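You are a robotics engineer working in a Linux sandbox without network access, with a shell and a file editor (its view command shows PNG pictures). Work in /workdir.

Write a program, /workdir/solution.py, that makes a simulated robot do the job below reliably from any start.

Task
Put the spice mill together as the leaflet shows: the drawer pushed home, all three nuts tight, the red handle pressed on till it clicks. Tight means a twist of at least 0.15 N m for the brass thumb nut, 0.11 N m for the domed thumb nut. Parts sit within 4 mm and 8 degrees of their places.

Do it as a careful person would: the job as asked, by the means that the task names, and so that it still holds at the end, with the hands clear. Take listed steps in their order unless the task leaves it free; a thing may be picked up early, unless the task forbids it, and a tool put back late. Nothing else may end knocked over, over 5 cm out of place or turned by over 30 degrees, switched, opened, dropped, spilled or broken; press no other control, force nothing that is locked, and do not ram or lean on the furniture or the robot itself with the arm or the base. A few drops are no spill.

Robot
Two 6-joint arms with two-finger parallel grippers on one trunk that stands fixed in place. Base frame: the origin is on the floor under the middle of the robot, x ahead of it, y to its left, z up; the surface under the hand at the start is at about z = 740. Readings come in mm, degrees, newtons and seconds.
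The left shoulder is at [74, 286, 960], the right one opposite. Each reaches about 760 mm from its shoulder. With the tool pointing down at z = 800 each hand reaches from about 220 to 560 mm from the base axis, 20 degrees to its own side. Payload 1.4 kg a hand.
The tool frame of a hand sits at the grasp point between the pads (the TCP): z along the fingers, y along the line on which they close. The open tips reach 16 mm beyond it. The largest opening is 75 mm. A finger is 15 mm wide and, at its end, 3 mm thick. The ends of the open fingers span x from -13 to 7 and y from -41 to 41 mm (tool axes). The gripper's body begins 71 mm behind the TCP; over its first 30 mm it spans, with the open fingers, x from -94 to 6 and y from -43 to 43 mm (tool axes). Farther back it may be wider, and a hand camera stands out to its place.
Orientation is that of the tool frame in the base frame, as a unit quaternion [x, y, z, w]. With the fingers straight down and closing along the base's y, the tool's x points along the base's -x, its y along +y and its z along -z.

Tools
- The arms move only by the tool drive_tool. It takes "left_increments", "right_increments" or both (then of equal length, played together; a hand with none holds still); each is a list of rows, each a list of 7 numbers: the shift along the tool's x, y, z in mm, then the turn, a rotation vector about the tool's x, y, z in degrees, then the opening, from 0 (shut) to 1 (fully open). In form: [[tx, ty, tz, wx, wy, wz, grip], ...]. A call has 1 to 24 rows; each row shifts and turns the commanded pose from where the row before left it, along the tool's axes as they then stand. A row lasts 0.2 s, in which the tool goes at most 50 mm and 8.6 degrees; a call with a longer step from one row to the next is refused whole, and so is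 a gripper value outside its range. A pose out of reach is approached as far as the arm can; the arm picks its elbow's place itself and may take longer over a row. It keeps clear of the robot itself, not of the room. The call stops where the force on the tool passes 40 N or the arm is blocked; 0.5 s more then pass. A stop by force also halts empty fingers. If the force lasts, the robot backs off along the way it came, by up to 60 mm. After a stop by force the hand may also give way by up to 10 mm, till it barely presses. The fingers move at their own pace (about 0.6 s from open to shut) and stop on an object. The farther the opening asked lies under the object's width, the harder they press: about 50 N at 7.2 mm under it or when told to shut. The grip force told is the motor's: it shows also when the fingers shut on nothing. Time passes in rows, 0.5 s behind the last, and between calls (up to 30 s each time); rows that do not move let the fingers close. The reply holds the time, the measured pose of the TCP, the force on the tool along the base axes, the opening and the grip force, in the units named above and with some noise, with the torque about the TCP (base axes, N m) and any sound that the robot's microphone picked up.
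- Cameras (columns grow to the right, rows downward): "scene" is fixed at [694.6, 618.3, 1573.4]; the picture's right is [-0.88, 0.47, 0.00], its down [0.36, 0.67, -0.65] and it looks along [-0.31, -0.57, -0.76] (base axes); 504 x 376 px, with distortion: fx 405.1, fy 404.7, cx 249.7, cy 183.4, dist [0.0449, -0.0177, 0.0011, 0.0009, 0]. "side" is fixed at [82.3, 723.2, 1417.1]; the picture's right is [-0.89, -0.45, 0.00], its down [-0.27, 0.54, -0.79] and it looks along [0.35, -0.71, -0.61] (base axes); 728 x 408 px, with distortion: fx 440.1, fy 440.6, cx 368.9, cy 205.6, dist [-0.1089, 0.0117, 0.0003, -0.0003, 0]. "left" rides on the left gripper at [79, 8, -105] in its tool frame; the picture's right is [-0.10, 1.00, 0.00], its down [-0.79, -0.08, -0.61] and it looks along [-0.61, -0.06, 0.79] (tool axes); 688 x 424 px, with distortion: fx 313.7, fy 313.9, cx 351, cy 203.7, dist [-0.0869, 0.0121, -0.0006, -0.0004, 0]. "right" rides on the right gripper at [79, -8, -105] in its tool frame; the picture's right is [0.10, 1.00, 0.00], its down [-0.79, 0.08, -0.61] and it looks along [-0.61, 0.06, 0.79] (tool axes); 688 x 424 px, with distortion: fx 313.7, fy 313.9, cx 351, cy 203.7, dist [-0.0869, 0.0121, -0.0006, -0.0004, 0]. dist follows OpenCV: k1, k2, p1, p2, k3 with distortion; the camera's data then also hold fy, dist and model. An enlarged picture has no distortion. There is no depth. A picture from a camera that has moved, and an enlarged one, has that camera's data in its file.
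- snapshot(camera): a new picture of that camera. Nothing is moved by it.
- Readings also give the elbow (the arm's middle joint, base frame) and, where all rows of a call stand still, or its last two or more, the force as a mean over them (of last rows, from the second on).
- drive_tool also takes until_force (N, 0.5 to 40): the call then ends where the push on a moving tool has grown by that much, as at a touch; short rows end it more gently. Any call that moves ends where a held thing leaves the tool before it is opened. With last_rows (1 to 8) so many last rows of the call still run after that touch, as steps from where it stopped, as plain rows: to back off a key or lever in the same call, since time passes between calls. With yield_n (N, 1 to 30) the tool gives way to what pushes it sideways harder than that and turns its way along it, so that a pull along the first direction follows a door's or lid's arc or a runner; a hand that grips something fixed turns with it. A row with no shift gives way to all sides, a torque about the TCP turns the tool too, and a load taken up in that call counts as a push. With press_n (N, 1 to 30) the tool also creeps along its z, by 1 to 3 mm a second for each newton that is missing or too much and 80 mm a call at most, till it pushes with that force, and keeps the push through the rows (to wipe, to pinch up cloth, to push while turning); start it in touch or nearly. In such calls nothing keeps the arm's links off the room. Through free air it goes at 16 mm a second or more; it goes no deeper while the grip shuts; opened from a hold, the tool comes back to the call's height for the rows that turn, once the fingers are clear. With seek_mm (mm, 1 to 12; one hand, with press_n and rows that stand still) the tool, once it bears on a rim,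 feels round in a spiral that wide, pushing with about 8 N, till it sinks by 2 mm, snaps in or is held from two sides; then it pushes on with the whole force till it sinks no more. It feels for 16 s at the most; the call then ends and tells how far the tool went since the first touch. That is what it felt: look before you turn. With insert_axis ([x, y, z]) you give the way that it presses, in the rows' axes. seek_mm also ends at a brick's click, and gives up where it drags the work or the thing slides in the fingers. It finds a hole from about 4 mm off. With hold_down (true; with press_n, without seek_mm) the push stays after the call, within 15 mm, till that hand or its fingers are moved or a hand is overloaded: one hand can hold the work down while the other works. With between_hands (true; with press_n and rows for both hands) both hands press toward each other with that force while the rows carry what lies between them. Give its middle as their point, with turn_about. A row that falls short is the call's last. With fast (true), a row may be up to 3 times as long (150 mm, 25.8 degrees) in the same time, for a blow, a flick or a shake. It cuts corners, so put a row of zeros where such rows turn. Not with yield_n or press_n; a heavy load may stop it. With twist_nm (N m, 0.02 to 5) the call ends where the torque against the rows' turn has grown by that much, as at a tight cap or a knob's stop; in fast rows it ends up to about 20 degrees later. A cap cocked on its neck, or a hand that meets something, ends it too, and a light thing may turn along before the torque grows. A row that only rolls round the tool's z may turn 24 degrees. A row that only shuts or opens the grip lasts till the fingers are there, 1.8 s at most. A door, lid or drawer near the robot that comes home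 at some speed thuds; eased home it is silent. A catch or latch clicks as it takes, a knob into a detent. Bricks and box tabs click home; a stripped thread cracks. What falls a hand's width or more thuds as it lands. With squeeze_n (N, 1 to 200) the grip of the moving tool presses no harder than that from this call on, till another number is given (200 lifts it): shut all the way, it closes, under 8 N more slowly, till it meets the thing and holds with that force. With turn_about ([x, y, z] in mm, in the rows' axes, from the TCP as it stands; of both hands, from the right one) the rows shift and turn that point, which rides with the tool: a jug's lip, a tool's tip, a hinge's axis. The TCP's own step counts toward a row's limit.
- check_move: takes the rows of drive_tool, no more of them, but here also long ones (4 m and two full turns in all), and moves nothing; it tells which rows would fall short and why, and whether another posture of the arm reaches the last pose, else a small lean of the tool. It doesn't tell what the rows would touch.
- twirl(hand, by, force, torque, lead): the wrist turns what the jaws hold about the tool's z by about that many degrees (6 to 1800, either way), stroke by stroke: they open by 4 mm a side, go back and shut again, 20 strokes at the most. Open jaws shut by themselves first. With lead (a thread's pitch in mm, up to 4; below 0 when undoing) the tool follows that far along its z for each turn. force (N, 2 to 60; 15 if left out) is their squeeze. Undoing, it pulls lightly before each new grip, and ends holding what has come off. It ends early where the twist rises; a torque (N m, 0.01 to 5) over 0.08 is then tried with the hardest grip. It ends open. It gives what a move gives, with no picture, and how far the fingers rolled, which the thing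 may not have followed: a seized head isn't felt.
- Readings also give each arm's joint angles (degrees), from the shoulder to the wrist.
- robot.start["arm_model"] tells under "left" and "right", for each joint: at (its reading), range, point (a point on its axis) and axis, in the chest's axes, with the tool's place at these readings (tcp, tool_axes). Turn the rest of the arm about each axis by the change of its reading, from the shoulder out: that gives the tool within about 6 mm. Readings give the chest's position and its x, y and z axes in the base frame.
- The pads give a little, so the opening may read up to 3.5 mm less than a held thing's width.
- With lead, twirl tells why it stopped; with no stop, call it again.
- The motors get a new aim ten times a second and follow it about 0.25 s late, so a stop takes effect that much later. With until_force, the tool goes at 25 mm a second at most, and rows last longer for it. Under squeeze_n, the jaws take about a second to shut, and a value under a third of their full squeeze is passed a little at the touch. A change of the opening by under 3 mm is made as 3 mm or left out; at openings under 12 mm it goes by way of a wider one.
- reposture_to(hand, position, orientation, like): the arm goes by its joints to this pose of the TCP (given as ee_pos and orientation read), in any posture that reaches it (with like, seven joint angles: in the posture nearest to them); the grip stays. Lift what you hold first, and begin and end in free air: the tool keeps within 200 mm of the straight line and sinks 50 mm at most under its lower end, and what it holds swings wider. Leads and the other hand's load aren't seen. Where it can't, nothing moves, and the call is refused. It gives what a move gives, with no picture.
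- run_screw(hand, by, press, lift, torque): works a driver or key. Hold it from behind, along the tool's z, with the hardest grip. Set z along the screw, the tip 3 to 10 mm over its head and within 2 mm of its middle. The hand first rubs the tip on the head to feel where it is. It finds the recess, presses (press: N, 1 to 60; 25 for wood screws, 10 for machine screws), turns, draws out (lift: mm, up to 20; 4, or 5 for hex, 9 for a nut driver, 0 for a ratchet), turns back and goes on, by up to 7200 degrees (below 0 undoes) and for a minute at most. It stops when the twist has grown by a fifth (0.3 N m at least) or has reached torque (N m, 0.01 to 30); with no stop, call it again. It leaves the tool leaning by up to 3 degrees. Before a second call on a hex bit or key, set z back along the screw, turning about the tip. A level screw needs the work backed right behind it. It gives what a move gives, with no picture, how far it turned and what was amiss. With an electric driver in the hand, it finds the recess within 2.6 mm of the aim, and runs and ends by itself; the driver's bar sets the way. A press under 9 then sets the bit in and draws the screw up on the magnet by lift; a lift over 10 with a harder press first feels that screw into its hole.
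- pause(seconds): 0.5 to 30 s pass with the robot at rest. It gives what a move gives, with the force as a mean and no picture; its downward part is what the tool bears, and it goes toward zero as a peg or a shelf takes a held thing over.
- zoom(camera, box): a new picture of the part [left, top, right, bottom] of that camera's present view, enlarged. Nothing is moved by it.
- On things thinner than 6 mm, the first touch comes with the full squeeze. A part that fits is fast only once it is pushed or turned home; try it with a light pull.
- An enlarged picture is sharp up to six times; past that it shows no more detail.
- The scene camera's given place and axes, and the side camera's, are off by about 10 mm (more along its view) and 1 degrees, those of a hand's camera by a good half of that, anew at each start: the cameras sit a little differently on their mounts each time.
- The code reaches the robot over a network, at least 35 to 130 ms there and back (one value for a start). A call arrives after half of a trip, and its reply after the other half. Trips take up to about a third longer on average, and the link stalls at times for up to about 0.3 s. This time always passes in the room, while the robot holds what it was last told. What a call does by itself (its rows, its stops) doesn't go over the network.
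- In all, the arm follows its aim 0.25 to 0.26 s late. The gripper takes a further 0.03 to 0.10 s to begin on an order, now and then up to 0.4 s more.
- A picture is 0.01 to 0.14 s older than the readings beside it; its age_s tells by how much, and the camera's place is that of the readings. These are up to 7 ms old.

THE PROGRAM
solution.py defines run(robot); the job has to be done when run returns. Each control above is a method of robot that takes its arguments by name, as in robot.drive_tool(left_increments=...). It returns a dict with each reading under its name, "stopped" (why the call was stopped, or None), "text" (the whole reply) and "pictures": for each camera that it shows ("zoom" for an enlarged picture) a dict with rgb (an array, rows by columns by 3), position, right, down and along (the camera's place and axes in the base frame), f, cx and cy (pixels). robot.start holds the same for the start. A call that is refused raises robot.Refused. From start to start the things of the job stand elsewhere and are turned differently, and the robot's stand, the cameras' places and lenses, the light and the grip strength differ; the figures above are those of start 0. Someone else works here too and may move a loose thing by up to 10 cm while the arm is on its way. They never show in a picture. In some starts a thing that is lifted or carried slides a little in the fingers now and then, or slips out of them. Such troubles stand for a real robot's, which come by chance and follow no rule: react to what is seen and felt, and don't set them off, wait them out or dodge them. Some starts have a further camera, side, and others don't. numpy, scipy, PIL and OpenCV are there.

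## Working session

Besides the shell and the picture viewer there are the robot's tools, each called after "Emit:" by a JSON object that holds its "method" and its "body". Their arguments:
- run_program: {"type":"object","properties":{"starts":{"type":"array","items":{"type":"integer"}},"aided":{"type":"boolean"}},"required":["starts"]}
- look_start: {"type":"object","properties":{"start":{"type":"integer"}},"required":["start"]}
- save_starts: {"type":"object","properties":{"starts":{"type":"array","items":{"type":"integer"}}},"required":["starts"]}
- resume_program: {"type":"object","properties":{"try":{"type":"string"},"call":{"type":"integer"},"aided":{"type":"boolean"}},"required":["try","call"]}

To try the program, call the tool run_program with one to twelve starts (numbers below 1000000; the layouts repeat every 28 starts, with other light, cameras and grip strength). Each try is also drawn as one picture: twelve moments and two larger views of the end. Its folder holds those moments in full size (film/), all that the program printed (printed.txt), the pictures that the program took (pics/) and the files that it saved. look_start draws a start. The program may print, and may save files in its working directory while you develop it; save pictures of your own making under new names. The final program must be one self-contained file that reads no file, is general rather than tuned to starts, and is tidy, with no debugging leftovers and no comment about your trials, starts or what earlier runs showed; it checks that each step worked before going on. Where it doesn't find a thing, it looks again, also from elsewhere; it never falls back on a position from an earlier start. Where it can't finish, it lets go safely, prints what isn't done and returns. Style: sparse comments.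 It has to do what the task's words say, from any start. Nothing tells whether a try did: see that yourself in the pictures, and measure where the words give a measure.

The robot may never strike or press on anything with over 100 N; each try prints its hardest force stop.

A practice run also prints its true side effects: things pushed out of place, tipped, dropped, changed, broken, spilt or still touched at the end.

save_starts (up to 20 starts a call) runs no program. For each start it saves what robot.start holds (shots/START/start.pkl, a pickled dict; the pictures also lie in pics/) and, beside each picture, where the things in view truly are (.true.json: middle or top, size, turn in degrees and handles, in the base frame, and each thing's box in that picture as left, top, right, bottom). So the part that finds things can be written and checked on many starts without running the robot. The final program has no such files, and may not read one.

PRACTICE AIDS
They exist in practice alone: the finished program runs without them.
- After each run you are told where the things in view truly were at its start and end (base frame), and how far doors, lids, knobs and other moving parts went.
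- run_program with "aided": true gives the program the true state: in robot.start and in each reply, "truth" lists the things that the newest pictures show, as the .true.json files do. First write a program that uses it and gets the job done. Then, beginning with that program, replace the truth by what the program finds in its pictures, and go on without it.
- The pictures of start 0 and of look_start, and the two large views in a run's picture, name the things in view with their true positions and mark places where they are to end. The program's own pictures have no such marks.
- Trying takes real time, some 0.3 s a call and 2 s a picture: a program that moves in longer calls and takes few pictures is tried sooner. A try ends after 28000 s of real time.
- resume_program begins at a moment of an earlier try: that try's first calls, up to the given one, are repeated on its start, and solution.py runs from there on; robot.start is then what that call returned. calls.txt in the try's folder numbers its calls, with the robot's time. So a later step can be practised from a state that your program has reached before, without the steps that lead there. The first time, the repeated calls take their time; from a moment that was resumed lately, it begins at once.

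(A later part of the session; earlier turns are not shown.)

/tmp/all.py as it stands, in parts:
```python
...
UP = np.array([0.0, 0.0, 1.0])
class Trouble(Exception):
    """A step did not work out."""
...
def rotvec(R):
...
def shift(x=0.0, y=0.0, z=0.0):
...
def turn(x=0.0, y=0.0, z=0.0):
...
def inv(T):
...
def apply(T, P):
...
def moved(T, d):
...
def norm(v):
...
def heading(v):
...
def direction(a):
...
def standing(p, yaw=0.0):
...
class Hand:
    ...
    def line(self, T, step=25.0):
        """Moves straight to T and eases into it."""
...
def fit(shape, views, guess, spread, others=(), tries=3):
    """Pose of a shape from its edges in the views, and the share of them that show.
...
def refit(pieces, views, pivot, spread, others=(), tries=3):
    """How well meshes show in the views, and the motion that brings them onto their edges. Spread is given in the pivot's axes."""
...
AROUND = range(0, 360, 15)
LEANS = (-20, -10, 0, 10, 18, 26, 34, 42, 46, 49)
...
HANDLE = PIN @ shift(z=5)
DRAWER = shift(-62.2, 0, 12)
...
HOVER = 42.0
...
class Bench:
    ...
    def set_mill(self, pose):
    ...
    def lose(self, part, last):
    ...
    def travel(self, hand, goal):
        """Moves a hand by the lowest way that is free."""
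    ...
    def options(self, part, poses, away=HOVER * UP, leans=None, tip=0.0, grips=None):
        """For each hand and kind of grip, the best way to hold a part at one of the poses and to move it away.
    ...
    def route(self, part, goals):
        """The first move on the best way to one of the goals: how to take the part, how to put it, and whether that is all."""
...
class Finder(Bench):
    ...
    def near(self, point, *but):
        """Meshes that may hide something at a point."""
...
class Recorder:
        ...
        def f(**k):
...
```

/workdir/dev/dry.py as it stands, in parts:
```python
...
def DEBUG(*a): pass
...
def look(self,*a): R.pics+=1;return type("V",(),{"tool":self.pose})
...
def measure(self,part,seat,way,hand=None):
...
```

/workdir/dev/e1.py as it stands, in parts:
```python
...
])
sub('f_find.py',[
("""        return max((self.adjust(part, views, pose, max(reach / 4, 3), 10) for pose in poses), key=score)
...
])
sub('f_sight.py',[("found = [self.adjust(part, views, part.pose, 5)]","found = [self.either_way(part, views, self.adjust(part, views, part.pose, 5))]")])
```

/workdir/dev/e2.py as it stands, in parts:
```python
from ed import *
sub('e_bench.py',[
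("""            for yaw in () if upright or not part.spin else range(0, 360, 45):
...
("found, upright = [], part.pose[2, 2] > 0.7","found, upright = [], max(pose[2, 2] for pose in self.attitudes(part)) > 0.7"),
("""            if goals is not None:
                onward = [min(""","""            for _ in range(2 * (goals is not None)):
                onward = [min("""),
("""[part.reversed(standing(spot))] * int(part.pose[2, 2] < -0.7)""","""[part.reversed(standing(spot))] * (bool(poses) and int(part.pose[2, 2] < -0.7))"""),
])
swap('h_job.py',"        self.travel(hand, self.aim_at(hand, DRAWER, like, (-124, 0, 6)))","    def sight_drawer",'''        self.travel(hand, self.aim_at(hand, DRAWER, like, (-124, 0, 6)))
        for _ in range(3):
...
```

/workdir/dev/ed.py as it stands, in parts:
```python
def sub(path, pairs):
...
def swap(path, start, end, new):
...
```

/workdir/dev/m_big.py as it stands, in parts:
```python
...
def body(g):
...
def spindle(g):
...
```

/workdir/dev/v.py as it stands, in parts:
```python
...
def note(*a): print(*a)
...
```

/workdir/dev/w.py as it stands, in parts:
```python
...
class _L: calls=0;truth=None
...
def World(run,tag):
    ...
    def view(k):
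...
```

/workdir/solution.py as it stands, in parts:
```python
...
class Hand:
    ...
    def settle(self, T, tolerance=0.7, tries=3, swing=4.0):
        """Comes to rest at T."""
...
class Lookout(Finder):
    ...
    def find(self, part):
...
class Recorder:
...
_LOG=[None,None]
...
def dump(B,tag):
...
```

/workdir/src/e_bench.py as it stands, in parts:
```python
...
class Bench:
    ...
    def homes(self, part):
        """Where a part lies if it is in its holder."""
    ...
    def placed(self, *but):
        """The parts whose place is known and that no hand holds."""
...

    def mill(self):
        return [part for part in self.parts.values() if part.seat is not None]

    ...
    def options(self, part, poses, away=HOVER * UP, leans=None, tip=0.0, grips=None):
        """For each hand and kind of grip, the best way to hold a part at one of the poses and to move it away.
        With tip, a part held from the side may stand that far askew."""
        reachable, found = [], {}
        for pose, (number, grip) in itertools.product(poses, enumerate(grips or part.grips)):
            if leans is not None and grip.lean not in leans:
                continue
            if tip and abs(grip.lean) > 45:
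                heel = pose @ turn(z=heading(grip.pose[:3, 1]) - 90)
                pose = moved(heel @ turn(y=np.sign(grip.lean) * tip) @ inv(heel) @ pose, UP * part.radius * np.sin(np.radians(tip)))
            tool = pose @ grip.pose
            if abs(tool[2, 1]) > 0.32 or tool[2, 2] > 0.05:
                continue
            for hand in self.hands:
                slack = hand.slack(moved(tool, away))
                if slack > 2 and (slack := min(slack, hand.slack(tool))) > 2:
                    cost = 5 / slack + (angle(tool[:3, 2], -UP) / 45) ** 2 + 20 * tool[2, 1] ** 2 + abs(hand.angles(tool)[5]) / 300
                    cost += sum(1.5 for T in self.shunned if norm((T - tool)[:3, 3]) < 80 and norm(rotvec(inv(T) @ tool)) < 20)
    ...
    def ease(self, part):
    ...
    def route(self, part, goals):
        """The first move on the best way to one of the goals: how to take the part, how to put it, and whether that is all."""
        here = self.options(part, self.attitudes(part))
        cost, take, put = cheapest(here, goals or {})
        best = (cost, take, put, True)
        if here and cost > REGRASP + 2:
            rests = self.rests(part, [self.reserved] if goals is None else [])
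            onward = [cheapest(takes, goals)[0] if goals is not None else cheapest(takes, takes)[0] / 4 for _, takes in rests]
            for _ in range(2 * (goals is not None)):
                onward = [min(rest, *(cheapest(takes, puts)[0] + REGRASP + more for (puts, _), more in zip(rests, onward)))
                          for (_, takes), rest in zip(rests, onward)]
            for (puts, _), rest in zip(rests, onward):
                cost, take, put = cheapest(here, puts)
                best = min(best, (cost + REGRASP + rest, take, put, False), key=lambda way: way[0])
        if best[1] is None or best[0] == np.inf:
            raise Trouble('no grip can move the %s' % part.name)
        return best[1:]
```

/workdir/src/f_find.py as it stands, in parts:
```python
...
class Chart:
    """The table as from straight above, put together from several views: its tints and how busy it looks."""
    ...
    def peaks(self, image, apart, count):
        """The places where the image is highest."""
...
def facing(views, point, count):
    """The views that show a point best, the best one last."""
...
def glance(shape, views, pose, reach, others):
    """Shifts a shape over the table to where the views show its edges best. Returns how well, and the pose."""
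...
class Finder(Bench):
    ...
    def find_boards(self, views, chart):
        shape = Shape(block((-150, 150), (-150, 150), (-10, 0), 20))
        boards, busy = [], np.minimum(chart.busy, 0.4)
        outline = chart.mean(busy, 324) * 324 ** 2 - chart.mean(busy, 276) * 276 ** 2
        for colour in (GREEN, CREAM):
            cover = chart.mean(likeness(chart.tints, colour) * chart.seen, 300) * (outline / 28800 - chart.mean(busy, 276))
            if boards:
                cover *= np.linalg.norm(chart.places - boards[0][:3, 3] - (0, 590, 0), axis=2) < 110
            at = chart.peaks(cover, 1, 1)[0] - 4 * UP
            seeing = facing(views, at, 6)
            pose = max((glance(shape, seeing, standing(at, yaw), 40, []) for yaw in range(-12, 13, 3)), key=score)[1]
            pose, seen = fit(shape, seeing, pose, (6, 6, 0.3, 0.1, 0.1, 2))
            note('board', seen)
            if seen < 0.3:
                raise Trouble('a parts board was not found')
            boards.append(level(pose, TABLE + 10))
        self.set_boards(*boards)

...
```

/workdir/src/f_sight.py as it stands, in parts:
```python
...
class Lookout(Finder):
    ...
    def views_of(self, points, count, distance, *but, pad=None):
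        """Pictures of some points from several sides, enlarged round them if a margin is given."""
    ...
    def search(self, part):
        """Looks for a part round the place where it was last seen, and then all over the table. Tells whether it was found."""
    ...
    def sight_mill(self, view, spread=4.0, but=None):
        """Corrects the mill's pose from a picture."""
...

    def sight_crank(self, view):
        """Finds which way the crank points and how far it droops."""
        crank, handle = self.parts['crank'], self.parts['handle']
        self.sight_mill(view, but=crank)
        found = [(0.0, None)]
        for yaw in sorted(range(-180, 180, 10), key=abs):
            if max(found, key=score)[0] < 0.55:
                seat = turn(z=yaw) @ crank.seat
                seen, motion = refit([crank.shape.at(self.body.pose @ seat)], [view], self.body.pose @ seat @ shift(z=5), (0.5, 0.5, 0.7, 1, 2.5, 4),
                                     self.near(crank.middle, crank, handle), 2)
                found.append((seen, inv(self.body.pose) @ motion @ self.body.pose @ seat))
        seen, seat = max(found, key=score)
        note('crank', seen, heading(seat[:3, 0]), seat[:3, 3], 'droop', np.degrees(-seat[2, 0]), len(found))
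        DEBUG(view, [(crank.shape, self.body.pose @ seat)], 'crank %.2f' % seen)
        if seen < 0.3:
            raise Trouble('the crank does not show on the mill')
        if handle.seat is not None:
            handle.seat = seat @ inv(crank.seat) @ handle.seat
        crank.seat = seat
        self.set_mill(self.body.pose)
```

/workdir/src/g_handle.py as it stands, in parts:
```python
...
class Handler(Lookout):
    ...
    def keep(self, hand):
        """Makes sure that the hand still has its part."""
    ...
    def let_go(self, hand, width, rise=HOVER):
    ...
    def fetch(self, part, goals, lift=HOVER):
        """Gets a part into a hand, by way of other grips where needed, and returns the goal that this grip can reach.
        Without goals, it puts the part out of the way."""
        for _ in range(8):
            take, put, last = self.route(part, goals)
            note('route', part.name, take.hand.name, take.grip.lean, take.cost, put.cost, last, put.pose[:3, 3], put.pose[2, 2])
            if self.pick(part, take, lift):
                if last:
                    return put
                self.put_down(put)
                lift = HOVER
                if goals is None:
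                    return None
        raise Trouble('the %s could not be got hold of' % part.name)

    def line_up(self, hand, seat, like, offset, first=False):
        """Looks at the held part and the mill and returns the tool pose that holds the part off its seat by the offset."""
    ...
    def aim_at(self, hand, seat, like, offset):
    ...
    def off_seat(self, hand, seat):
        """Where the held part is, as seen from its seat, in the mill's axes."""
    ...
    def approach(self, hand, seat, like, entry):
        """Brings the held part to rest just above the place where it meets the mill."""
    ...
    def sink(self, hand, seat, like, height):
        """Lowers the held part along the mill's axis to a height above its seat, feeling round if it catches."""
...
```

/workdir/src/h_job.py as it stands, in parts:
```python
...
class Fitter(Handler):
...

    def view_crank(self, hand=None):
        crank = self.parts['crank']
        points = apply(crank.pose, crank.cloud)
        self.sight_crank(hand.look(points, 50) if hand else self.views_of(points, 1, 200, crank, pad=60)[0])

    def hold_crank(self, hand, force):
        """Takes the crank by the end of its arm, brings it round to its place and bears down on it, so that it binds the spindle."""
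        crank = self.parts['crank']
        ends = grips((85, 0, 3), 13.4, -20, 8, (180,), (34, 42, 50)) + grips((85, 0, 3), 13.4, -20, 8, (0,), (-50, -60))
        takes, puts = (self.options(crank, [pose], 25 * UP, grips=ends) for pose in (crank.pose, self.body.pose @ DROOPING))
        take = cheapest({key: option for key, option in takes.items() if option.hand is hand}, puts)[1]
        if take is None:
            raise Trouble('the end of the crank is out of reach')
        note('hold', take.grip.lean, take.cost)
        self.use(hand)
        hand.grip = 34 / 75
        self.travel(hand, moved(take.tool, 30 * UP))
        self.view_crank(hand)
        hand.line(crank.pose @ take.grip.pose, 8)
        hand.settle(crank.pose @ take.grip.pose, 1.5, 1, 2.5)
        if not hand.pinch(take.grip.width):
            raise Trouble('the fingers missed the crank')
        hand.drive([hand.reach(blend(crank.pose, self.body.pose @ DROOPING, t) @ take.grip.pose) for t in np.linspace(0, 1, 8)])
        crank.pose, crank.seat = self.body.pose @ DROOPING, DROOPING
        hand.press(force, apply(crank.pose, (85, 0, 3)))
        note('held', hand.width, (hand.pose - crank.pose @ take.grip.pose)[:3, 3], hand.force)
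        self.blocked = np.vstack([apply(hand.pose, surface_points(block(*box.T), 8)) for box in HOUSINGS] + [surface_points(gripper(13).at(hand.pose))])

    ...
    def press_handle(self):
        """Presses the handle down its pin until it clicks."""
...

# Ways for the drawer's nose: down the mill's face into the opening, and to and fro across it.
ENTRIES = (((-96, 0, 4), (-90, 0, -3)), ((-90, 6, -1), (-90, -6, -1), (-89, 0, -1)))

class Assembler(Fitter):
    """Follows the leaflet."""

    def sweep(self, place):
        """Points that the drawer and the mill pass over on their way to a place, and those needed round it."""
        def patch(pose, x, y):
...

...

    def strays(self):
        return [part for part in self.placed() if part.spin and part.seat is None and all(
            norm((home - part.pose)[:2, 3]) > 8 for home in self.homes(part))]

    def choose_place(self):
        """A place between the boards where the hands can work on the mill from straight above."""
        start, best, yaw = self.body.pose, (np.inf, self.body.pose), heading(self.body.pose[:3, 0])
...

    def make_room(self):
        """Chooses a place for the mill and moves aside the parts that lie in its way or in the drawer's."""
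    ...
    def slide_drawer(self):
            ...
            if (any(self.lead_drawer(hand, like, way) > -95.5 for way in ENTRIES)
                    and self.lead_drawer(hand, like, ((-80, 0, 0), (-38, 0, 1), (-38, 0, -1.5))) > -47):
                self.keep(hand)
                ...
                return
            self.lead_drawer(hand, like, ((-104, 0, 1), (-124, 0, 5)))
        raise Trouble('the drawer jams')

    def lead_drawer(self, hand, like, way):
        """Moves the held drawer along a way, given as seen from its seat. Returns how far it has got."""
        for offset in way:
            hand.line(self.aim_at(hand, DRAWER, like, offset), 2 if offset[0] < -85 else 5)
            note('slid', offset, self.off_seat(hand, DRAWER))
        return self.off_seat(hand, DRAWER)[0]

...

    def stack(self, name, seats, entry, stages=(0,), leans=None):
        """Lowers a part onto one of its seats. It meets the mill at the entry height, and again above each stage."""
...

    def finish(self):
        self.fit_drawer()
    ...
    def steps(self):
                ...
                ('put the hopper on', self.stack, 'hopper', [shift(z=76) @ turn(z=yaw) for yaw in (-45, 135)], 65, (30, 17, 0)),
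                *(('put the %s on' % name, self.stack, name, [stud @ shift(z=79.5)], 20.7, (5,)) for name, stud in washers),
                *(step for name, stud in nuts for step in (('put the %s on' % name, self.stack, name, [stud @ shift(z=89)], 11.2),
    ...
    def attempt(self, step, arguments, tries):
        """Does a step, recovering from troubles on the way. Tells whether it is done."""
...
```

```bash
cd /workdir/dev; export OMP_NUM_THREADS=1; python3 - <<'E'
from ed import *
swap('f_find.py',"            at = chart.peaks(cover, 1, 1)[0] - 4 * UP","            note('board'","""            found = []
            for at in chart.peaks(cover, 35, 5):
                seeing = facing(views, at, 6)
                pose = max((glance(shape, seeing, standing(at - 4 * UP, yaw), 30, []) for yaw in range(-12, 13, 3)), key=score)[1]
                found += [fit(shape, seeing, pose, (6, 6, 0.3, 0.1, 0.1, 2))[::-1]] if seeing else []
            seen, pose = max(found, key=score, default=(0, None))
""")
sub('f_find.py',[("note('board', seen)","note('board', seen, np.array([f[0] for f in found]))")])
E
sed -n '/def find_boards/,/set_boards/p' ../src/f_find.py; cat ed.py; cat > t15.py <<'E'
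from w import *
import v as _v;_v.note=lambda *a:print(*a[1:],end=' ')
for d in sys.argv[1:]:
    run=d.split('/')[-1]
    B=World(run,0);old=B.boards
    V=[B.view(k) for k in range(1,47) if B.C[k][0]=='snapshot']
    t=time.time();B.find_boards(V,Chart(V))
    print(run,[(b-o)[:2,3].round(1) for b,o in zip(B.boards,old)],(B.boards[1]-B.boards[0])[:2,3].round(),'%.0f'%(time.time()-t),flush=True)
E
nproc; ls -d ../runs/033_start* | xargs -n3 -P4 python3 t15.py
```

```text
    def find_boards(self, views, chart):
        shape = Shape(block((-150, 150), (-150, 150), (-10, 0), 20))
        boards, busy = [], np.minimum(chart.busy, 0.4)
        outline = chart.mean(busy, 324) * 324 ** 2 - chart.mean(busy, 276) * 276 ** 2
        for colour in (GREEN, CREAM):
            cover = chart.mean(likeness(chart.tints, colour) * chart.seen, 300) * (outline / 28800 - chart.mean(busy, 276))
            if boards:
                cover *= np.linalg.norm(chart.places - boards[0][:3, 3] - (0, 590, 0), axis=2) < 110
            found = []
            for at in chart.peaks(cover, 35, 5):
                seeing = facing(views, at, 6)
                pose = max((glance(shape, seeing, standing(at - 4 * UP, yaw), 30, []) for yaw in range(-12, 13, 3)), key=score)[1]
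                found += [fit(shape, seeing, pose, (6, 6, 0.3, 0.1, 0.1, 2))[::-1]] if seeing else []
            seen, pose = max(found, key=score, default=(0, None))
            note('board', seen, np.array([f[0] for f in found]))
            if seen < 0.3:
                raise Trouble('a parts board was not found')
            boards.append(level(pose, TABLE + 10))
        self.set_boards(*boards)
def sub(path, pairs):
    path='/workdir/src/'+path
    s=open(path).read()
    for a,b in pairs:
        assert s.count(a)==1,(path,a,s.count(a))
        s=s.replace(a,b)
    open(path,'w').write(s)
def swap(path, start, end, new):
    path='/workdir/src/'+path
    s=open(path).read()
    assert s.count(start)==1,(start,s.count(start))
    a=s.index(start);b=s.index(end,a+1) if end else len(s)
    open(path,'w').write(s[:a]+new+s[b:])
1
0.6913645042584814 [0.69 0.66 0.69 0.33 0.34] 0.7139611714635556 [0.7  0.69 0.41 0.7  0.71] 033_start61 [array([-0.2, -0.5]), array([-0.1, -0.3])] [ 27. 602.] 7
0.7604379236382287 [0.74 0.39 0.76 0.4  0.26] 0.7172400752018718 [0.72 0.43 0.43 0.72 0.25] 033_start67 [array([0.1, 0.2]), array([-0. , -0.2])] [  4. 596.] 8
0.6546580950619715 [0.65 0.42 0.65 0.65 0.36] 0.6800949114424208 [0.68 0.36 0.42 0.68 0.21] 033_start64 [array([-0.2, -0.2]), array([-0.1, -0.1])] [  3. 595.] 10
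0.7346822433729375 [0.73 0.34 0.73 0.27 0.33] 0.7400134729549944 [0.74 0.4  0.74 0.74 0.74] 033_start56 [array([-0. ,  0.3]), array([ 0.1, -0.5])] [ 14. 588.] 10
0.653943478195171 [0.65 0.36 0.65 0.61 0.21] 0.7363591508859859 [0.74 0.53 0.7  0.74 0.38] 033_start65 [array([-0.2,  0.1]), array([ 0.1, -0.2])] [ -7. 588.] 7
0.7290823856719502 [0.73 0.54 0.73 0.31 0.43] 0.6287184687900365 [0.63 0.44 0.63 0.26 0.17] 033_start62 [array([-0.1, -0.1]), array([ 0.2, -0.1])] [ 11. 590.] 11
0.6360838542629599 [0.63 0.62 0.27 0.37 0.64] 0.7330592148677235 [0.73 0.41 0.33 0.69 0.31] 033_start68 [array([ 0.2, -0.1]), array([-0.1, -0.4])] [ 17. 584.] 12
0.6872507735139937 [0.69 0.65 0.32 0.37 0.34] 0.7242585947694562 [0.71 0.46 0.7  0.44 0.72] 033_start59 [array([-0.1, -0. ]), array([0.1, 0.2])] [  4. 573.] 10
0.6982147370499568 [0.7  0.7  0.7  0.4  0.68] 0.6924835888953308 [0.69 0.43 0.31 0.36 0.69] 033_start66 [array([-0.1,  0.1]), array([ 0. , -0.1])] [ 29. 586.] 9
0.7526911165498725 [0.75 0.4  0.42 0.42 0.72] 0.7420555808579515 [0.49 0.74 0.48 0.45 0.73] 033_start69 [array([ 0.3, -0.2]), array([52.8,  0. ])] [ -2. 589.] 7
0.7502814056590235 [0.75 0.75 0.74 0.29 0.24] 0.7372481828456884 [0.74 0.71 0.73 0.74 0.5 ] 033_start63 [array([0.1, 0.3]), array([-0.2, -0.2])] [ 32. 572.] 9
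0.733537480106966 [0.73 0.23 0.31 0.73 0.27] 0.7768718986972568 [0.78 0.35 0.37 0.18 0.36] 033_start60 [array([-0.2, -0. ]), array([-0.1, -0.2])] [  3. 592.] 8
```

```bash
cd /workdir; awk '/===== step 10 /{f=1} f' runs/033_start69/out.txt | cut -c1-150 | head -14; ls runs/033_start69/film runs/033_start69/*.png 2>/dev/null | head -20; python3 dm.py 033_start69 574 604 3
```

```text
[571 1120s] ===== step 10 put the second brass nut on
[571 1120s] route second brass nut left -130 2.08 1.87 False [329.74  46.62 761.3 ] 0.0
[575 1140s] examine second brass nut [0.12 0.14] [311.73  64.94 761.05] [-9.54  9.56  0.99] 0.0
[575 1140s] TROUBLE Trouble('the second brass nut is not where it was') inspect:1501 < pick:1599 < fetch:1658 < stack:2153 < attempt:2225
[587 1160s] either way second brass nut 0.38 0.29
[592 1174s] examine second brass nut [0.24 0.23] [320.72  57.51 757.63] [ 2.47  0.64 -1.91] -1.0
[596 1178s] examine second brass nut [0.34 0.34] [319.59  55.73 755.77] [ 0.84  2.66 -3.18] -1.0
[600 1183s] examine second brass nut [0.26 0.25] [319.25  51.93 758.66] [ 0.66 -0.87 -0.5 ] -1.0
[604 1188s] examine second brass nut [0.2  0.26] [318.71  54.17 756.43] [-7.13 -2.96 -3.  ] -1.0
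[604 1188s] TROUBLE Trouble('no grip can move the second brass nut') route:1120 < fetch:1656 < stack:2153 < attempt:2225
[607 1194s] TROUBLE Trouble('no grip can move the second brass nut') route:1120 < fetch:1656 < stack:2153 < attempt:2225
[610 1198s] TROUBLE Trouble('no grip can move the second brass nut') route:1120 < fetch:1656 < stack:2153 < attempt:2225
[612 1201s] TROUBLE Trouble('no grip can move the second brass nut') route:1120 < fetch:1656 < stack:2153 < attempt:2225
[614 1204s] TROUBLE Trouble('no grip can move the second brass nut') route:1120 < fetch:1656 < stack:2153 < attempt:2225
runs/033_start69/film.png

runs/033_start69/film:
00_0s.png
01_37s.png
02_103s.png
03_130s.png
04_199s.png
05_299s.png
06_412s.png
07_565s.png
08_787s.png
09_921s.png
10_1078s.png
11_1214s.png
```

View /tmp/a.png

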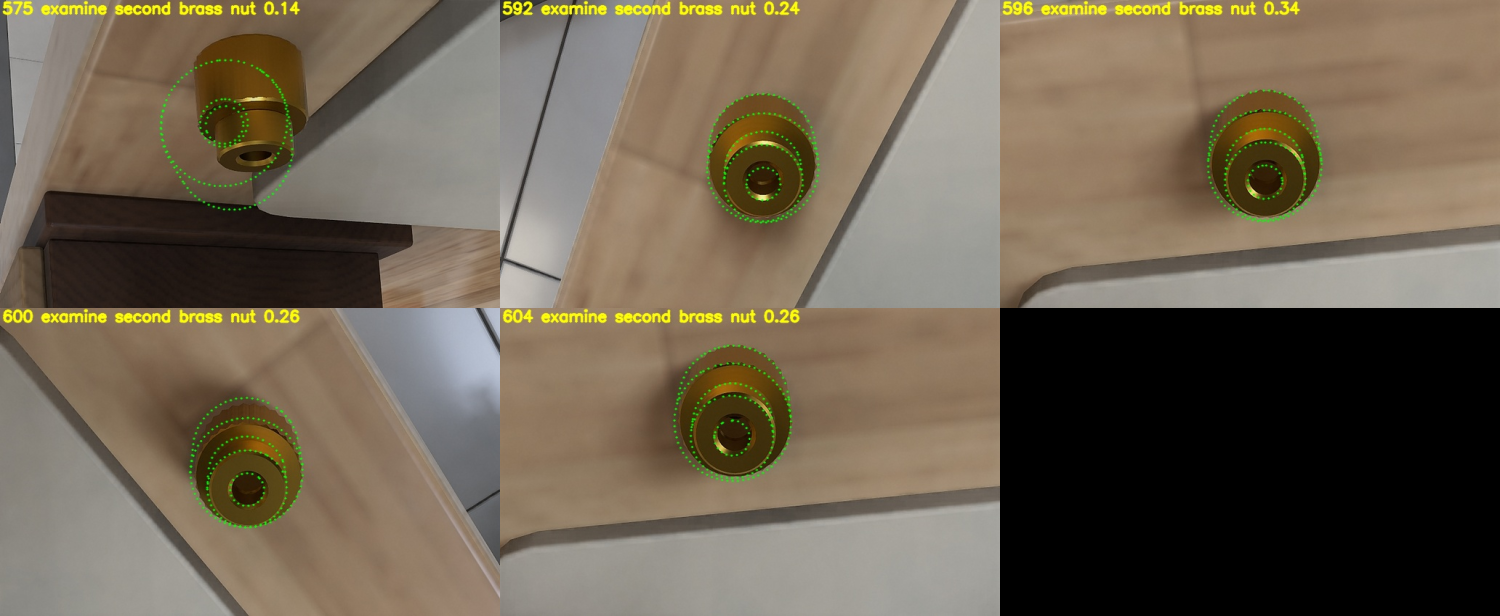

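```bash
cd /workdir/dev; export OMP_NUM_THREADS=1; python3 - <<'E'
from ed import *
swap('f_sight.py',"    def sight_crank(self, view):",None,'''    def sight_crank(self, views, yaws, spread=4.0):
        """Finds which way the crank points and how far it droops. Tells whether it shows near one of the yaws."""
        crank, handle = self.parts['crank'], self.parts['handle']
        self.sight_mill(views[-1], but=crank)
        found, others = [], self.near(crank.middle, crank, handle)
        for yaw in yaws:
            pose = self.body.pose @ turn(z=yaw) @ crank.seat
            seen, motion = refit([crank.shape.at(pose)], views, pose @ shift(z=5), (0.5, 0.5, 0.7, 1, 2.5, spread), others, 2)
            found.append((seen - abs(yaw) / 2000, inv(self.body.pose) @ motion @ pose))
        seen, seat = max(found, key=score)
        note('crank', seen, heading(seat[:3, 0]), seat[:3, 3], 'droop', np.degrees(-seat[2, 0]), len(found))
        DEBUG(views[-1], [(crank.shape, self.body.pose @ seat)], 'crank %.2f' % seen)
        if seen < (0.45 if len(views) == 1 else 0.33):
            return False
        if handle.seat is not None:
            handle.seat = seat @ inv(crank.seat) @ handle.seat
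        crank.seat = seat
        self.set_mill(self.body.pose)
        return True

    def view_crank(self, hand=None):
        """Checks the crank from where a hand is. Without a hand it looks from good places, if need be all round the spindle."""
        crank = self.parts['crank']
        points = apply(crank.pose, crank.cloud)
        if hand:
            self.sight_crank([hand.look(points, 50)], (0,), 2)
        elif not self.sight_crank(self.views_of(points, 1, 200, crank, pad=60), (0, -10, 10)):
            circle = apply(self.body.pose, [90 * direction(a) + 150 * UP for a in AROUND])
            if not self.sight_crank(self.views_of(circle, 2, 260, crank, pad=25), range(-180, 180, 10)):
                raise Trouble('the crank does not show on the mill')
''')
swap('h_job.py',"    def view_crank(self, hand=None):","    def hold_crank","")
swap('h_job.py',"# Ways for the drawer's nose","\n\nclass Assembler",'''# Ways in for the drawer's nose (x, y, z, yaw): straight, down the mill's face, or one corner first and then sideways to the wall.
ENTRIES = (((-96, 0, 4, 0), (-90, 0, -3, 0)),
           *([(x, side * y, z, side * yaw) for x, y, z, yaw in (
               (-114, -4, 4, -8), (-103, -4, 4, -8), (-97.5, -4, -3, -8), (-97.5, 9, -0.5, -8), (-90, 5, -1, 0))] for side in (1, -1)))
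''')
sub('h_job.py',[("((-80, 0, 0), (-38, 0, 1), (-38, 0, -1.5))","((-80, 0, 0, 0), (-38, 0, 1, 0), (-38, 0, -1.5, 0))"),
 ("((-104, 0, 1), (-124, 0, 5))","((-104, 0, 1, 0), (-124, 0, 5, 0))"),
 ("""        for offset in way:
            hand.line(self.aim_at(hand, DRAWER, like, offset), 2 if offset[0] < -85 else 5)
            note('slid', offset, self.off_seat(hand, DRAWER))
""","""        for *offset, yaw in way:
            hand.line(self.aim_at(hand, DRAWER @ shift(100) @ turn(z=yaw) @ shift(-100), like, offset), 2 if offset[0] < -85 else 5)
            note('slid', offset, yaw, apply(inv(self.body.pose @ DRAWER) @ hand.pose @ hand.load, (100, 0, 0)) - (100, 0, 0), hand.force)
"""),
 ("[stud @ shift(z=79.5)], 20.7, (5,))","[stud @ shift(z=79.5)], 20.7, (9,))"),
])
swap('h_job.py',"    def stack(self, name, seats","    def finish(self):",'''    def lower(self, part, seats, entry, stages, leans=None, tries=3):
        """Lowers a part onto one of its seats and returns the hand that did it. It meets the mill at the entry height and above each stage.
        A part that is nowhere on the table may be on its seat already."""
        if part.seat is None and part.pose is None and not self.search(part):
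            part.pose, part.seat = self.body.pose @ seats[0], seats[0]
        if part.seat is not None:
            return None
        goals = self.options(part, [self.body.pose @ shift(z=stages[-1]) @ seat for seat in seats], (entry + 14 - stages[-1]) * UP, leans)
        goal = self.fetch(part, goals, max(HOVER, entry + 8) if norm((part.pose - self.body.pose @ seats[0])[:2, 3]) < 6 else HOVER)
        hand, seat = goal.hand, min(seats, key=lambda seat: norm(rotvec(inv(self.body.pose @ seat) @ goal.pose)))
        self.travel(hand, self.aim_at(hand, seat, goal.tool, (entry + 14) * UP))
        for _ in range(tries):
            self.approach(hand, seat, goal.tool, entry)
            down = all(self.sink(hand, seat, goal.tool, height) for height in (entry - 7, *stages) if height >= stages[-1])
            off = self.off_seat(hand, seat)
            if down and norm(off[:2]) < 5.5:
                self.keep(hand)
                part.pose, part.seat = self.body.pose @ seat, seat
                self.let_go(hand, hand.width + 10, 30)
                return hand
            hand.line(self.aim_at(hand, seat, goal.tool, (*off[:2], entry + 10)), 6)
        raise Trouble('the %s does not go down' % part.name)

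    def check(self, part, entry, hand=None):
        """Makes sure that a part is on its seat."""
        off = self.measure(part, part.seat, entry * UP, hand)
        if off > 3:
            pose, part.seat = part.pose, None
            if off == np.inf:
                self.lose(part, pose[:3, 3])
            else:
                part.pose = moved(pose, off * UP)
            raise Trouble('the %s is not on its seat' % part.name)

    def stack(self, name, seats, entry, stages=(0,)):
        part = self.parts[name]
        self.check(part, entry, self.lower(part, seats, entry, stages))

    def fit_handle(self):
        handle, crank = self.parts['handle'], self.parts['crank']
        self.view_crank()
        if self.lower(handle, [crank.seat @ HANDLE @ shift(z=3.6)], 15, (1,), (-60, -50, *LEANS[:6]), 1):
            self.view_crank()
        self.check(handle, 15)
        if not self.clicked:
            self.press_handle()

''')
sub('g_handle.py',[("""            take, put, last = self.route(part, goals)
""","""            if goals is not None:
                self.clear_round(part, goals)
            take, put, last = self.route(part, goals)
""")]) if 0 else 0
E
cat ../mk.sh; cat full.py; cat r3.py | head -20; sed -n 1,200p dry.py
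```

```text
#!/bin/sh
cd /workdir; cat src/*.py dev/rec.py dev/aid.py dev/dbg.py dev/$1.py > solution.py; python3 -m py_compile solution.py
def run(robot):
    _pk.dump(dict(robot.start),open('start.pkl','wb'))
    robot=_LOG[1]=Recorder(robot)
    try: Assembler(robot).work()
    except Exception: note(_tb.format_exc());print('CRASH')
def run(robot):
    robot=_LOG[1]=Recorder(robot); B=resumed(robot,'028_start1',16)
    try:
        part, (left, right) = B.parts['domed nut'], B.hands
        B.view_crank()
        B.hold_crank(right, 22)
        strokes = B.strokes(part, (0, 0, 164.8), [left], (42, 50, 60), 60, 0.01)
        B.straddle(strokes)
        for P in (22,30):
            right.press(P);note('P',P,right.force,right.width,(right.pose[:3,3]))
            strokes.take();left.drive(strokes.arc(0, strokes.span,6));strokes.back()
            TELL(B,left)
            for tw in (0.2,0.16,0.13,0.11,0.09):
                strokes.take();a=strokes.torque
                left.drive(strokes.arc(0, strokes.span,6),twist_nm=tw);st=bool(left.reply['stopped'])
                note('stroke',tw,st,strokes.turned,a,strokes.torque)
                strokes.back()
                if st: break
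            TELL(B,left)
        left.rise(25);B.blocked=NOTHING;B.park(left);right.press(0);B.let_go(right,34,30)
# dry run on an ideal robot without pictures: checks planning only
from v import *
src=source()+open('rec.py').read()+open('aid.py').read()+open('dbg.py').read()
exec(compile(src,'all','exec'));open('/tmp/all.py','w').write(src)
def note(*a):
    if a[0] in SHOW or a[0]=='route' and not a[6]: print(' ',*[np.round(x,1) if isinstance(x,(np.ndarray,float,np.floating)) else x for x in a])
SHOW=os.environ.get('SHOW','tight way,TROUBLE,strokes,hold').split(',')
def DEBUG(*a): pass
def dump(*a): pass
class Ideal:
    class Refused(Exception): pass
    def __init__(s,st):
        s.start=st;s.r=dict(st,stopped=None,text='');s.T={n:frame(st[n+'_ee_pos'],quaternion_matrix(st[n+'_orientation'])) for n in('left','right')};s.t=0;s.pics=0;s.want={'left':0,'right':0}
    def drive_tool(s,**k):
        from scipy.spatial.transform import Rotation
        s.r=dict(s.r,heard='snap',stopped='torque' if k.get('twist_nm') and 'left_increments' in k else None)
        for n in s.T:
            rows=k.get(n+'_increments')
            if not rows: continue
            s.t+=.2*len(rows)+.6
            for r in rows:
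                assert norm(r[:3])<=50 and norm(r[3:6])<=(25.8 if k.get('fast') else 8.6)
                s.T[n]=s.T[n]@twist(r[:6])
            s.r[n+'_ee_pos']=s.T[n][:3,3];s.r[n+'_orientation']=Rotation.from_matrix(s.T[n][:3,:3]).as_quat()
            s.r[n+'_grip_width']=rows[-1][6]*75 if rows[-1][6] else s.want[n];s.r[n+'_finger_force']=0 if rows[-1][6] else 50;s.r[n+'_ft_torque']=[0,0,.2]
        return s.r
_pinch=Hand.pinch
def pinch(self,w): R.want[self.name]=w-1;return _pinch(self,w)
Hand.pinch=pinch
def look(self,*a): R.pics+=1;return type("V",(),{"tool":self.pose})
Hand.look=look;Hand.give=lambda s,a:np.zeros(6)
for n in('inspect','sight_mill','sight_load','sight_crank'): setattr(Assembler,n,lambda *a,**k:1)
def measure(self,part,seat,way,hand=None):
    if not hand: self.views_of(apply(self.body.pose@seat,part.cloud),2,180+part.radius/2,part,pad=40)
    return (part.seat-seat)[:3,3]@unit(way) if part.name=='drawer' else 0
Assembler.measure=measure
_probe=Strokes.probe
def probe(s): _probe(s);s.n=getattr(s,'n',0)+s.span;return .3*(s.n>2200)
Strokes.probe=probe
if __name__=='__main__':
  for S in map(int,sys.argv[1:]):
    R=Ideal(pickle.load(open(f'/workdir/shots/{S}/start.pkl','rb')));t=time.time();print('start',S)
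    B=Assembler(R);from_truth(B,shot_truth(S))
    if any(p.pose is None for p in B.parts.values()): print('  missing',[p.name for p in B.parts.values() if p.pose is None]);continue
    B.work(1);print('  robot time %.0f, pictures %d, cpu %.0f'%(R.t,R.pics,time.time()-t),B.body.pose[:3,3],round(heading(B.body.pose[:3,0])))
```

```bash
cd /workdir/dev; export OMP_NUM_THREADS=1; python3 - <<'E'
from ed import *
sub('e_bench.py',[("""        if best[1] is None or best[0] == np.inf:
            raise Trouble('no grip can move the %s' % part.name)
        return best[1:]""","""        return best[1:] if best[0] < np.inf else (None, None, False)""")])
sub('g_handle.py',[("""            take, put, last = self.route(part, goals)
            note(""","""            take, put, last = self.route(part, goals)
            if take is None:
                neighbours = [other for other in self.strays() if goals and 0 < norm(other.middle - part.middle) < 140 and self.ease(other) < np.inf]
                if not neighbours:
                    raise Trouble('no grip can move the %s' % part.name)
                self.fetch(min(neighbours, key=lambda other: norm(other.middle - part.middle)), None)
                continue
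            note(""")])
s=open('/workdir/src/h_job.py').read()
a=s.index("    def strays(self):");b=s.index("    def choose_place")
open('/workdir/src/h_job.py','w').write(s[:a]+s[b:])
sub('e_bench.py',[("    def mill(self):",'''    def strays(self):
        """The round parts that lie about loose."""
        return [part for part in self.placed() if part.spin and part.seat is None and all(
            norm((home - part.pose)[:2, 3]) > 8 for home in self.homes(part))]

    def mill(self):''')])
E
cat > r4.py <<'E'
def run(robot):
    _pk.dump(dict(robot.start),open('start.pkl','wb'))
    robot=_LOG[1]=Recorder(robot)
    try:
        B=Assembler(robot);B.attempt(B.survey,(),3)
        drawer=B.parts['drawer']
        def get():
            B.find(drawer);B.make_room()
            global goal
            goal = B.fetch(drawer, B.options(drawer, [B.body.pose @ shift(-38, 0, 2) @ DRAWER], B.body.pose[:3, 0] * -85))
            B.travel(goal.hand, B.aim_at(goal.hand, DRAWER, goal.tool, (-124, 0, 6)))
        B.attempt(get,(),4)
        hand, like = goal.hand, goal.tool
        for err,k in ((0,1),(0,2),(3.5,1),(3.5,2),(-3.5,1),(-3.5,2),(0,0)):
            for x, first in ((-114, True), (-108, False)):
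                hand.settle(B.line_up(hand, DRAWER, like, (x, 0, 4), first))
            P=B.body.pose;B.set_mill(P@shift(y=err))
            x=B.lead_drawer(hand,like,ENTRIES[k]);B.set_mill(P)
            note('RESULT',err,k,x,B.lead_drawer(hand,like,((-80,0,0,0),)) if x>-95.5 else None)
            B.lead_drawer(hand, like, ((-104, 0, 1, 0), (-124, 0, 5, 0)))
    except Exception: note(_tb.format_exc());print('CRASH')
E
cp ../solution.py ../dev/solution_033.py; ../mk.sh r4
```

```text
(no output)
```

Emit:
{"method": "run_program", "body": {"starts": [60,64,67], "aided": true}}

```text
start 60: the program ran to its end; ended at 405 s after 200 calls; force stops 0; side effects: mill drawer is still touched; picture: runs/034_start60/film.png
truly, at the start (base frame, mm): wooden mill body middle [440.0, -21.0, 790.0], turned -106.0 degrees; mill drawer middle [308.0, -341.0, 771.0], turned 80.0 degrees; ring burr middle [299.0, -21.0, 754.0], turned 39.0 degrees; burr spindle middle [485.0, 180.0, 814.0], turned -92.0 degrees; iron hopper middle [428.0, 392.0, 775.0], turned -76.0 degrees; washer middle [278.0, 271.0, 759.0], turned -92.0 degrees; washer middle [279.0, 331.0, 759.0], turned -92.0 degrees; white spacer middle [298.0, -241.0, 756.0], turned -147.0 degrees; brass setting wheel middle [346.0, -471.0, 749.0], turned -96.0 degrees; iron crank middle [414.0, -257.0, 771.0], turned -90.0 degrees; brass thumb nut middle [227.0, -16.0, 750.0], turned 104.0 degrees; brass thumb nut middle [326.0, 287.0, 760.0], turned -102.0 degrees; domed thumb nut middle [458.0, -185.0, 761.0], turned 152.0 degrees; red crank handle middle [315.0, -103.0, 753.0], turned 106.0 degrees; cream parts board middle [388.0, 288.0, 760.0], turned -92.0 degrees; green parts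 board middle [389.0, -305.0, 749.0], turned -90.0 degrees
truly, at the end (base frame, mm): wooden mill body middle [441.0, -21.0, 790.0], turned -106.0 degrees; mill drawer middle [295.0, 21.0, 776.0], turned -106.0 degrees; ring burr middle [395.0, -415.0, 764.0], turned -50.0 degrees; burr spindle middle [485.0, 180.0, 814.0], turned -92.0 degrees; iron hopper middle [428.0, 392.0, 775.0], turned -76.0 degrees; washer middle [278.0, 271.0, 759.0], turned -92.0 degrees; washer middle [279.0, 331.0, 759.0], turned -92.0 degrees; white spacer middle [298.0, -241.0, 756.0], turned -147.0 degrees; brass setting wheel middle [346.0, -471.0, 749.0], turned -96.0 degrees; iron crank middle [414.0, -257.0, 771.0], turned -90.0 degrees; brass thumb nut middle [379.0, 169.0, 760.0], turned 103.0 degrees; brass thumb nut middle [326.0, 287.0, 760.0], turned -102.0 degrees; domed thumb nut middle [458.0, -185.0, 761.0], turned 152.0 degrees; red crank handle middle [482.0, -269.0, 763.0], turned -90.0 degrees; cream parts board middle [388.0, 288.0, 760.0], turned -92.0 degrees; green parts board middle [389.0, -305.0, 749.0], turned -90.0 degrees

start 64: the program ran to its end; ended at 412 s after 202 calls; force stops 0; side effects: mill drawer is still touched; picture: runs/034_start64/film.png
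truly, at the start (base frame, mm): wooden mill body middle [423.0, -34.0, 790.0], turned -89.0 degrees; mill drawer middle [251.0, -484.0, 771.0], turned 89.0 degrees; ring burr middle [388.0, 98.0, 764.0], turned -104.0 degrees; burr spindle middle [496.0, 137.0, 814.0], turned -89.0 degrees; iron hopper middle [408.0, 364.0, 775.0], turned 168.0 degrees; washer middle [285.0, 219.0, 759.0], turned -89.0 degrees; washer middle [284.0, 279.0, 759.0], turned -89.0 degrees; white spacer middle [294.0, -165.0, 746.0], turned 98.0 degrees; brass setting wheel middle [213.0, -167.0, 744.0], turned 144.0 degrees; iron crank middle [414.0, -307.0, 771.0], turned -90.0 degrees; brass thumb nut middle [258.0, -77.0, 750.0], turned 84.0 degrees; brass thumb nut middle [534.0, 206.0, 760.0], turned 146.0 degrees; domed thumb nut middle [475.0, -247.0, 761.0], turned -28.0 degrees; red crank handle middle [428.0, -188.0, 753.0], turned 171.0 degrees; cream parts board middle [395.0, 241.0, 760.0], turned -89.0 degrees; green parts board middle [389.0, -355.0, 749.0], turned -90.0 degrees
truly, at the end (base frame, mm): wooden mill body middle [425.0, -33.0, 790.0], turned -90.0 degrees; mill drawer middle [273.0, -34.0, 777.0], turned -89.0 degrees; ring burr middle [388.0, 98.0, 764.0], turned -104.0 degrees; burr spindle middle [496.0, 137.0, 814.0], turned -89.0 degrees; iron hopper middle [408.0, 364.0, 775.0], turned 168.0 degrees; washer middle [285.0, 219.0, 759.0], turned -89.0 degrees; washer middle [284.0, 279.0, 759.0], turned -89.0 degrees; white spacer middle [376.0, -433.0, 756.0], turned -21.0 degrees; brass setting wheel middle [213.0, -167.0, 744.0], turned 144.0 degrees; iron crank middle [414.0, -307.0, 771.0], turned -90.0 degrees; brass thumb nut middle [484.0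, -316.0, 760.0], turned 24.0 degrees; brass thumb nut middle [534.0, 206.0, 760.0], turned 146.0 degrees; domed thumb nut middle [475.0, -247.0, 761.0], turned -28.0 degrees; red crank handle middle [481.0, -416.0, 763.0], turned 89.0 degrees; cream parts board middle [395.0, 241.0, 760.0], turned -89.0 degrees; green parts board middle [389.0, -355.0, 749.0], turned -90.0 degrees

start 67: the program ran to its end; ended at 370 s after 189 calls; force stops 0; side effects: mill drawer is still touched; picture: runs/034_start67/film.png
truly, at the start (base frame, mm): wooden mill body middle [524.0, -196.0, 790.0], turned -96.0 degrees; mill drawer middle [450.0, -618.0, 771.0], turned 101.0 degrees; ring burr middle [394.0, -264.0, 754.0], turned -28.0 degrees; burr spindle middle [589.0, -15.0, 814.0], turned -91.0 degrees; iron hopper middle [523.0, 144.0, 775.0], turned 5.0 degrees; washer middle [380.0, 73.0, 759.0], turned -91.0 degrees; washer middle [381.0, 133.0, 759.0], turned -91.0 degrees; white spacer middle [550.0, -640.0, 756.0], turned -91.0 degrees; brass setting wheel middle [581.0, -431.0, 754.0], turned -33.0 degrees; iron crank middle [514.0, -457.0, 771.0], turned -90.0 degrees; brass thumb nut middle [486.0, -325.0, 750.0], turned 29.0 degrees; brass thumb nut middle [511.0, -87.0, 750.0], turned 7.0 degrees; domed thumb nut middle [303.0, -229.0, 751.0], turned 83.0 degrees; red crank handle middle [582.0, -546.0, 763.0], turned 117.0 degrees; cream parts board middle [491.0, 92.0, 760.0], turned -91.0 degrees; green parts board middle [489.0, -505.0, 749.0], turned -90.0 degrees
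truly, at the end (base frame, mm): wooden mill body middle [526.0, -195.0, 790.0], turned -96.0 degrees; mill drawer middle [378.0, -177.0, 777.0], turned -96.0 degrees; ring burr middle [390.0, -403.0, 764.0], turned -58.0 degrees; burr spindle middle [589.0, -15.0, 814.0], turned -91.0 degrees; iron hopper middle [523.0, 144.0, 775.0], turned 5.0 degrees; washer middle [380.0, 73.0, 759.0], turned -91.0 degrees; washer middle [381.0, 133.0, 759.0], turned -91.0 degrees; white spacer middle [550.0, -640.0, 756.0], turned -91.0 degrees; brass setting wheel middle [581.0, -431.0, 754.0], turned -33.0 degrees; iron crank middle [514.0, -457.0, 771.0], turned -90.0 degrees; brass thumb nut middle [486.0, -325.0, 750.0], turned 29.0 degrees; brass thumb nut middle [465.0, -386.0, 760.0], turned -98.0 degrees; domed thumb nut middle [375.0, -508.0, 761.0], turned -8.0 degrees; red crank handle middle [586.0, -544.0, 763.0], turned 27.0 degrees; cream parts board middle [491.0, 92.0, 760.0], turned -91.0 degrees; green parts board middle [489.0, -505.0, 749.0], turned -90.0 degrees
```

```bash
cd /workdir; for s in 60 64 67; do echo "## $s"; grep RESULT runs/034_start$s/out.txt | cut -d' ' -f4- | tr '\n' ';'; echo; done; grep -E 'slid|RESULT' runs/034_start60/out.txt | sed 's/^\[\([0-9]*\) [0-9]*s\]//; s/  */ /g' | grep -vE '104, 0|124, 0' | head -48
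```

```text
## 60
0 1 -89.76 -79.89;0 2 -96.89 None;3.5 1 -97.86 None;3.5 2 -88.31 -80.46;-3.5 1 -90.22 -79.0;-3.5 2 -90.89 -82.94;0 0 -97.38 None;
## 64
0 1 -90.47 -78.56;0 2 -89.87 -81.01;3.5 1 -98.75 None;3.5 2 -90.78 -81.69;-3.5 1 -89.72 -78.02;-3.5 2 -90.76 -81.47;0 0 -98.55 None;
## 67
0 1 -89.92 -80.04;0 2 -87.68 -81.92;3.5 1 -98.52 None;3.5 2 -87.06 -81.92;-3.5 1 -88.98 -80.06;-3.5 2 -89.65 -81.03;0 0 -99.59 None;
 slid [-114, -4, 4] -8 [-112.88 -2.2 5.82] [ 0.1 0. -1.2]
 slid [-103, -4, 4] -8 [-104.51 -3.44 4.94] [-1.7 -0.4 -1.2]
 slid [-97.5, -4, -3] -8 [-96.75 -2.41 0.44] [-0.3 0.7 -0.2]
 slid [-97.5, 9, -0.5] -8 [-99.09 -0.95 1.71] [-1.3 -2. 0.3]
 slid [-90, 5, -1] 0 [-89.77 -1.1 1.15] [-1.3 0.8 1.1]
 slid [-80, 0, 0] 0 [-79.89 -0.87 0.27] [ 0.1 1. -0.2]
 RESULT 0 1 -89.76 -79.89
 slid [-114, 4, 4] 8 [-113.13 2.82 3.04] [ 1.1 0.2 -1.2]
 slid [-103, 4, 4] 8 [-105.57 4.59 4.36] [-1.3 -0.1 -0.4]
 slid [-97.5, 4, -3] 8 [-101.97 6.58 2.9 ] [-2.4 -0.4 1.2]
 slid [-97.5, -9, -0.5] 8 [-98.83 3.29 4.23] [0.2 0.6 0.3]
 slid [-90, -5, -1] 0 [-96.92 1.55 3.82] [-2.9 0.3 2.9]
 RESULT 0 2 -96.89 None
 slid [-114, -4, 4] -8 [-114.11 -4. 4.73] [-1.6 -1.8 0. ]
 slid [-103, -4, 4] -8 [-105.24 -4.6 4.61] [-2.3 0.4 -1. ]
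 slid [-97.5, -4, -3] -8 [-104.32 -2.65 0.51] [-3.4 -0.1 1.4]
 slid [-97.5, 9, -0.5] -8 [-105.49 -1.36 1.9 ] [-3.6 -0.9 -0.1]
 slid [-90, 5, -1] 0 [-97.87 3.09 0.95] [-2.1 1.7 0.5]
 RESULT 3.5 1 -97.86 None
 slid [-114, 4, 4] 8 [-114.06 5.24 2.87] [-1.4 -1.3 -2.1]
 slid [-103, 4, 4] 8 [-105.28 3.82 3.54] [-1.6 -1.1 -1. ]
 slid [-97.5, 4, -3] 8 [-97.77 7.27 0.9 ] [-0.7 -0.5 1.6]
 slid [-97.5, -9, -0.5] 8 [-96.38 -3.36 1.42] [ 0.7 1.3 -0.7]
 slid [-90, -5, -1] 0 [-88.31 -5.35 0.6 ] [-2.4 -3. 0.7]
 slid [-80, 0, 0] 0 [-80.46 -1.23 1.04] [-1.4 -2.4 -1.2]
 RESULT 3.5 2 -88.31 -80.46
 slid [-114, -4, 4] -8 [-112.6 -4.01 3.92] [ 1. 0.4 -1.2]
 slid [-103, -4, 4] -8 [-103.73 -2.24 4.56] [-0.4 -1.4 -1.3]
 slid [-97.5, -4, -3] -8 [-97.65 -0.21 2.61] [-1.3 -0.2 1.3]
 slid [-97.5, 9, -0.5] -8 [-98.81 2.83 3.07] [-0.5 -2.9 0.3]
 slid [-90, 5, -1] 0 [-90.22 3.63 2.14] [-1.1 -0.6 0.3]
 slid [-80, 0, 0] 0 [-79. -0.02 2.8 ] [ 0.3 0.1 -0.3]
 RESULT -3.5 1 -90.22 -79.0
 slid [-114, 4, 4] 8 [-116.38 4.31 2.35] [ 1.2 -1.5 -0.6]
 slid [-103, 4, 4] 8 [-106.33 4.21 4.16] [-1.6 -2.4 -1.8]
 slid [-97.5, 4, -3] 8 [-98.8 7.8 1.07] [-2.3 -1.8 0.5]
 slid [-97.5, -9, -0.5] 8 [-98.27 0.89 2.25] [-0.5 2.2 -0.6]
 slid [-90, -5, -1] 0 [-90.89 0.57 1.6 ] [-1. 0.3 0.7]
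 slid [-80, 0, 0] 0 [-82.94 -1.5 0.91] [-1.8 -1.3 -0.3]
 RESULT -3.5 2 -90.89 -82.94
 slid [-96, 0, 4] 0 [-99.3 1.31 3.26] [-1.5 -0.9 -1. ]
 slid [-90, 0, -3] 0 [-97.4 2.05 -0.16] [-4.4 -1.7 2.5]
 RESULT 0 0 -97.38 None
```

```bash
cd /workdir/dev; export OMP_NUM_THREADS=1; python3 dry.py 0 5 | tail -30; ../mk.sh full
```

```text
start 0
  route first brass nut right 0 0.7 0.6 False [ 374. -405.  750.] 1.0
  route handle right -270 0.9 0.6 False [ 374.  -283.5  763.1] 0.0
  route drawer right 0 0.8 0.7 False [ 347.1 -118.7  740. ] 1.0
  strokes right 0 164 140
  strokes right 0 64 160
  strokes right 0 144 220
  hold 34 1.4
  strokes left 42 -60 60
The mill is put together.
  robot time 1046, pictures 55, cpu 32 [368.92 -89.37 740.  ] 0
start 5
  route spacer right 18 0.8 0.7 False [ 401.5 -493.5  750. ] 1.0
  route ring burr left 0 0.9 0.6 False [341.5 106.5 750. ] 1.0
  route drawer right 0 0.8 0.8 False [ 372.8 -295.4  750. ] 1.0
  tight way -3.2 [25. 18.] slide_drawer < fit_drawer < attempt
  strokes right 18 160 220
  strokes right 18 136 220
  strokes right 0 148 220
  hold 34 1.4
  strokes left 42 -64 60
  route handle right -270 0.7 0.8 False [ 518.2 -196.8  753.1] 0.0
The mill is put together.
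  robot time 1051, pictures 54, cpu 36 [351.48 -62.95 740.  ] 0
```

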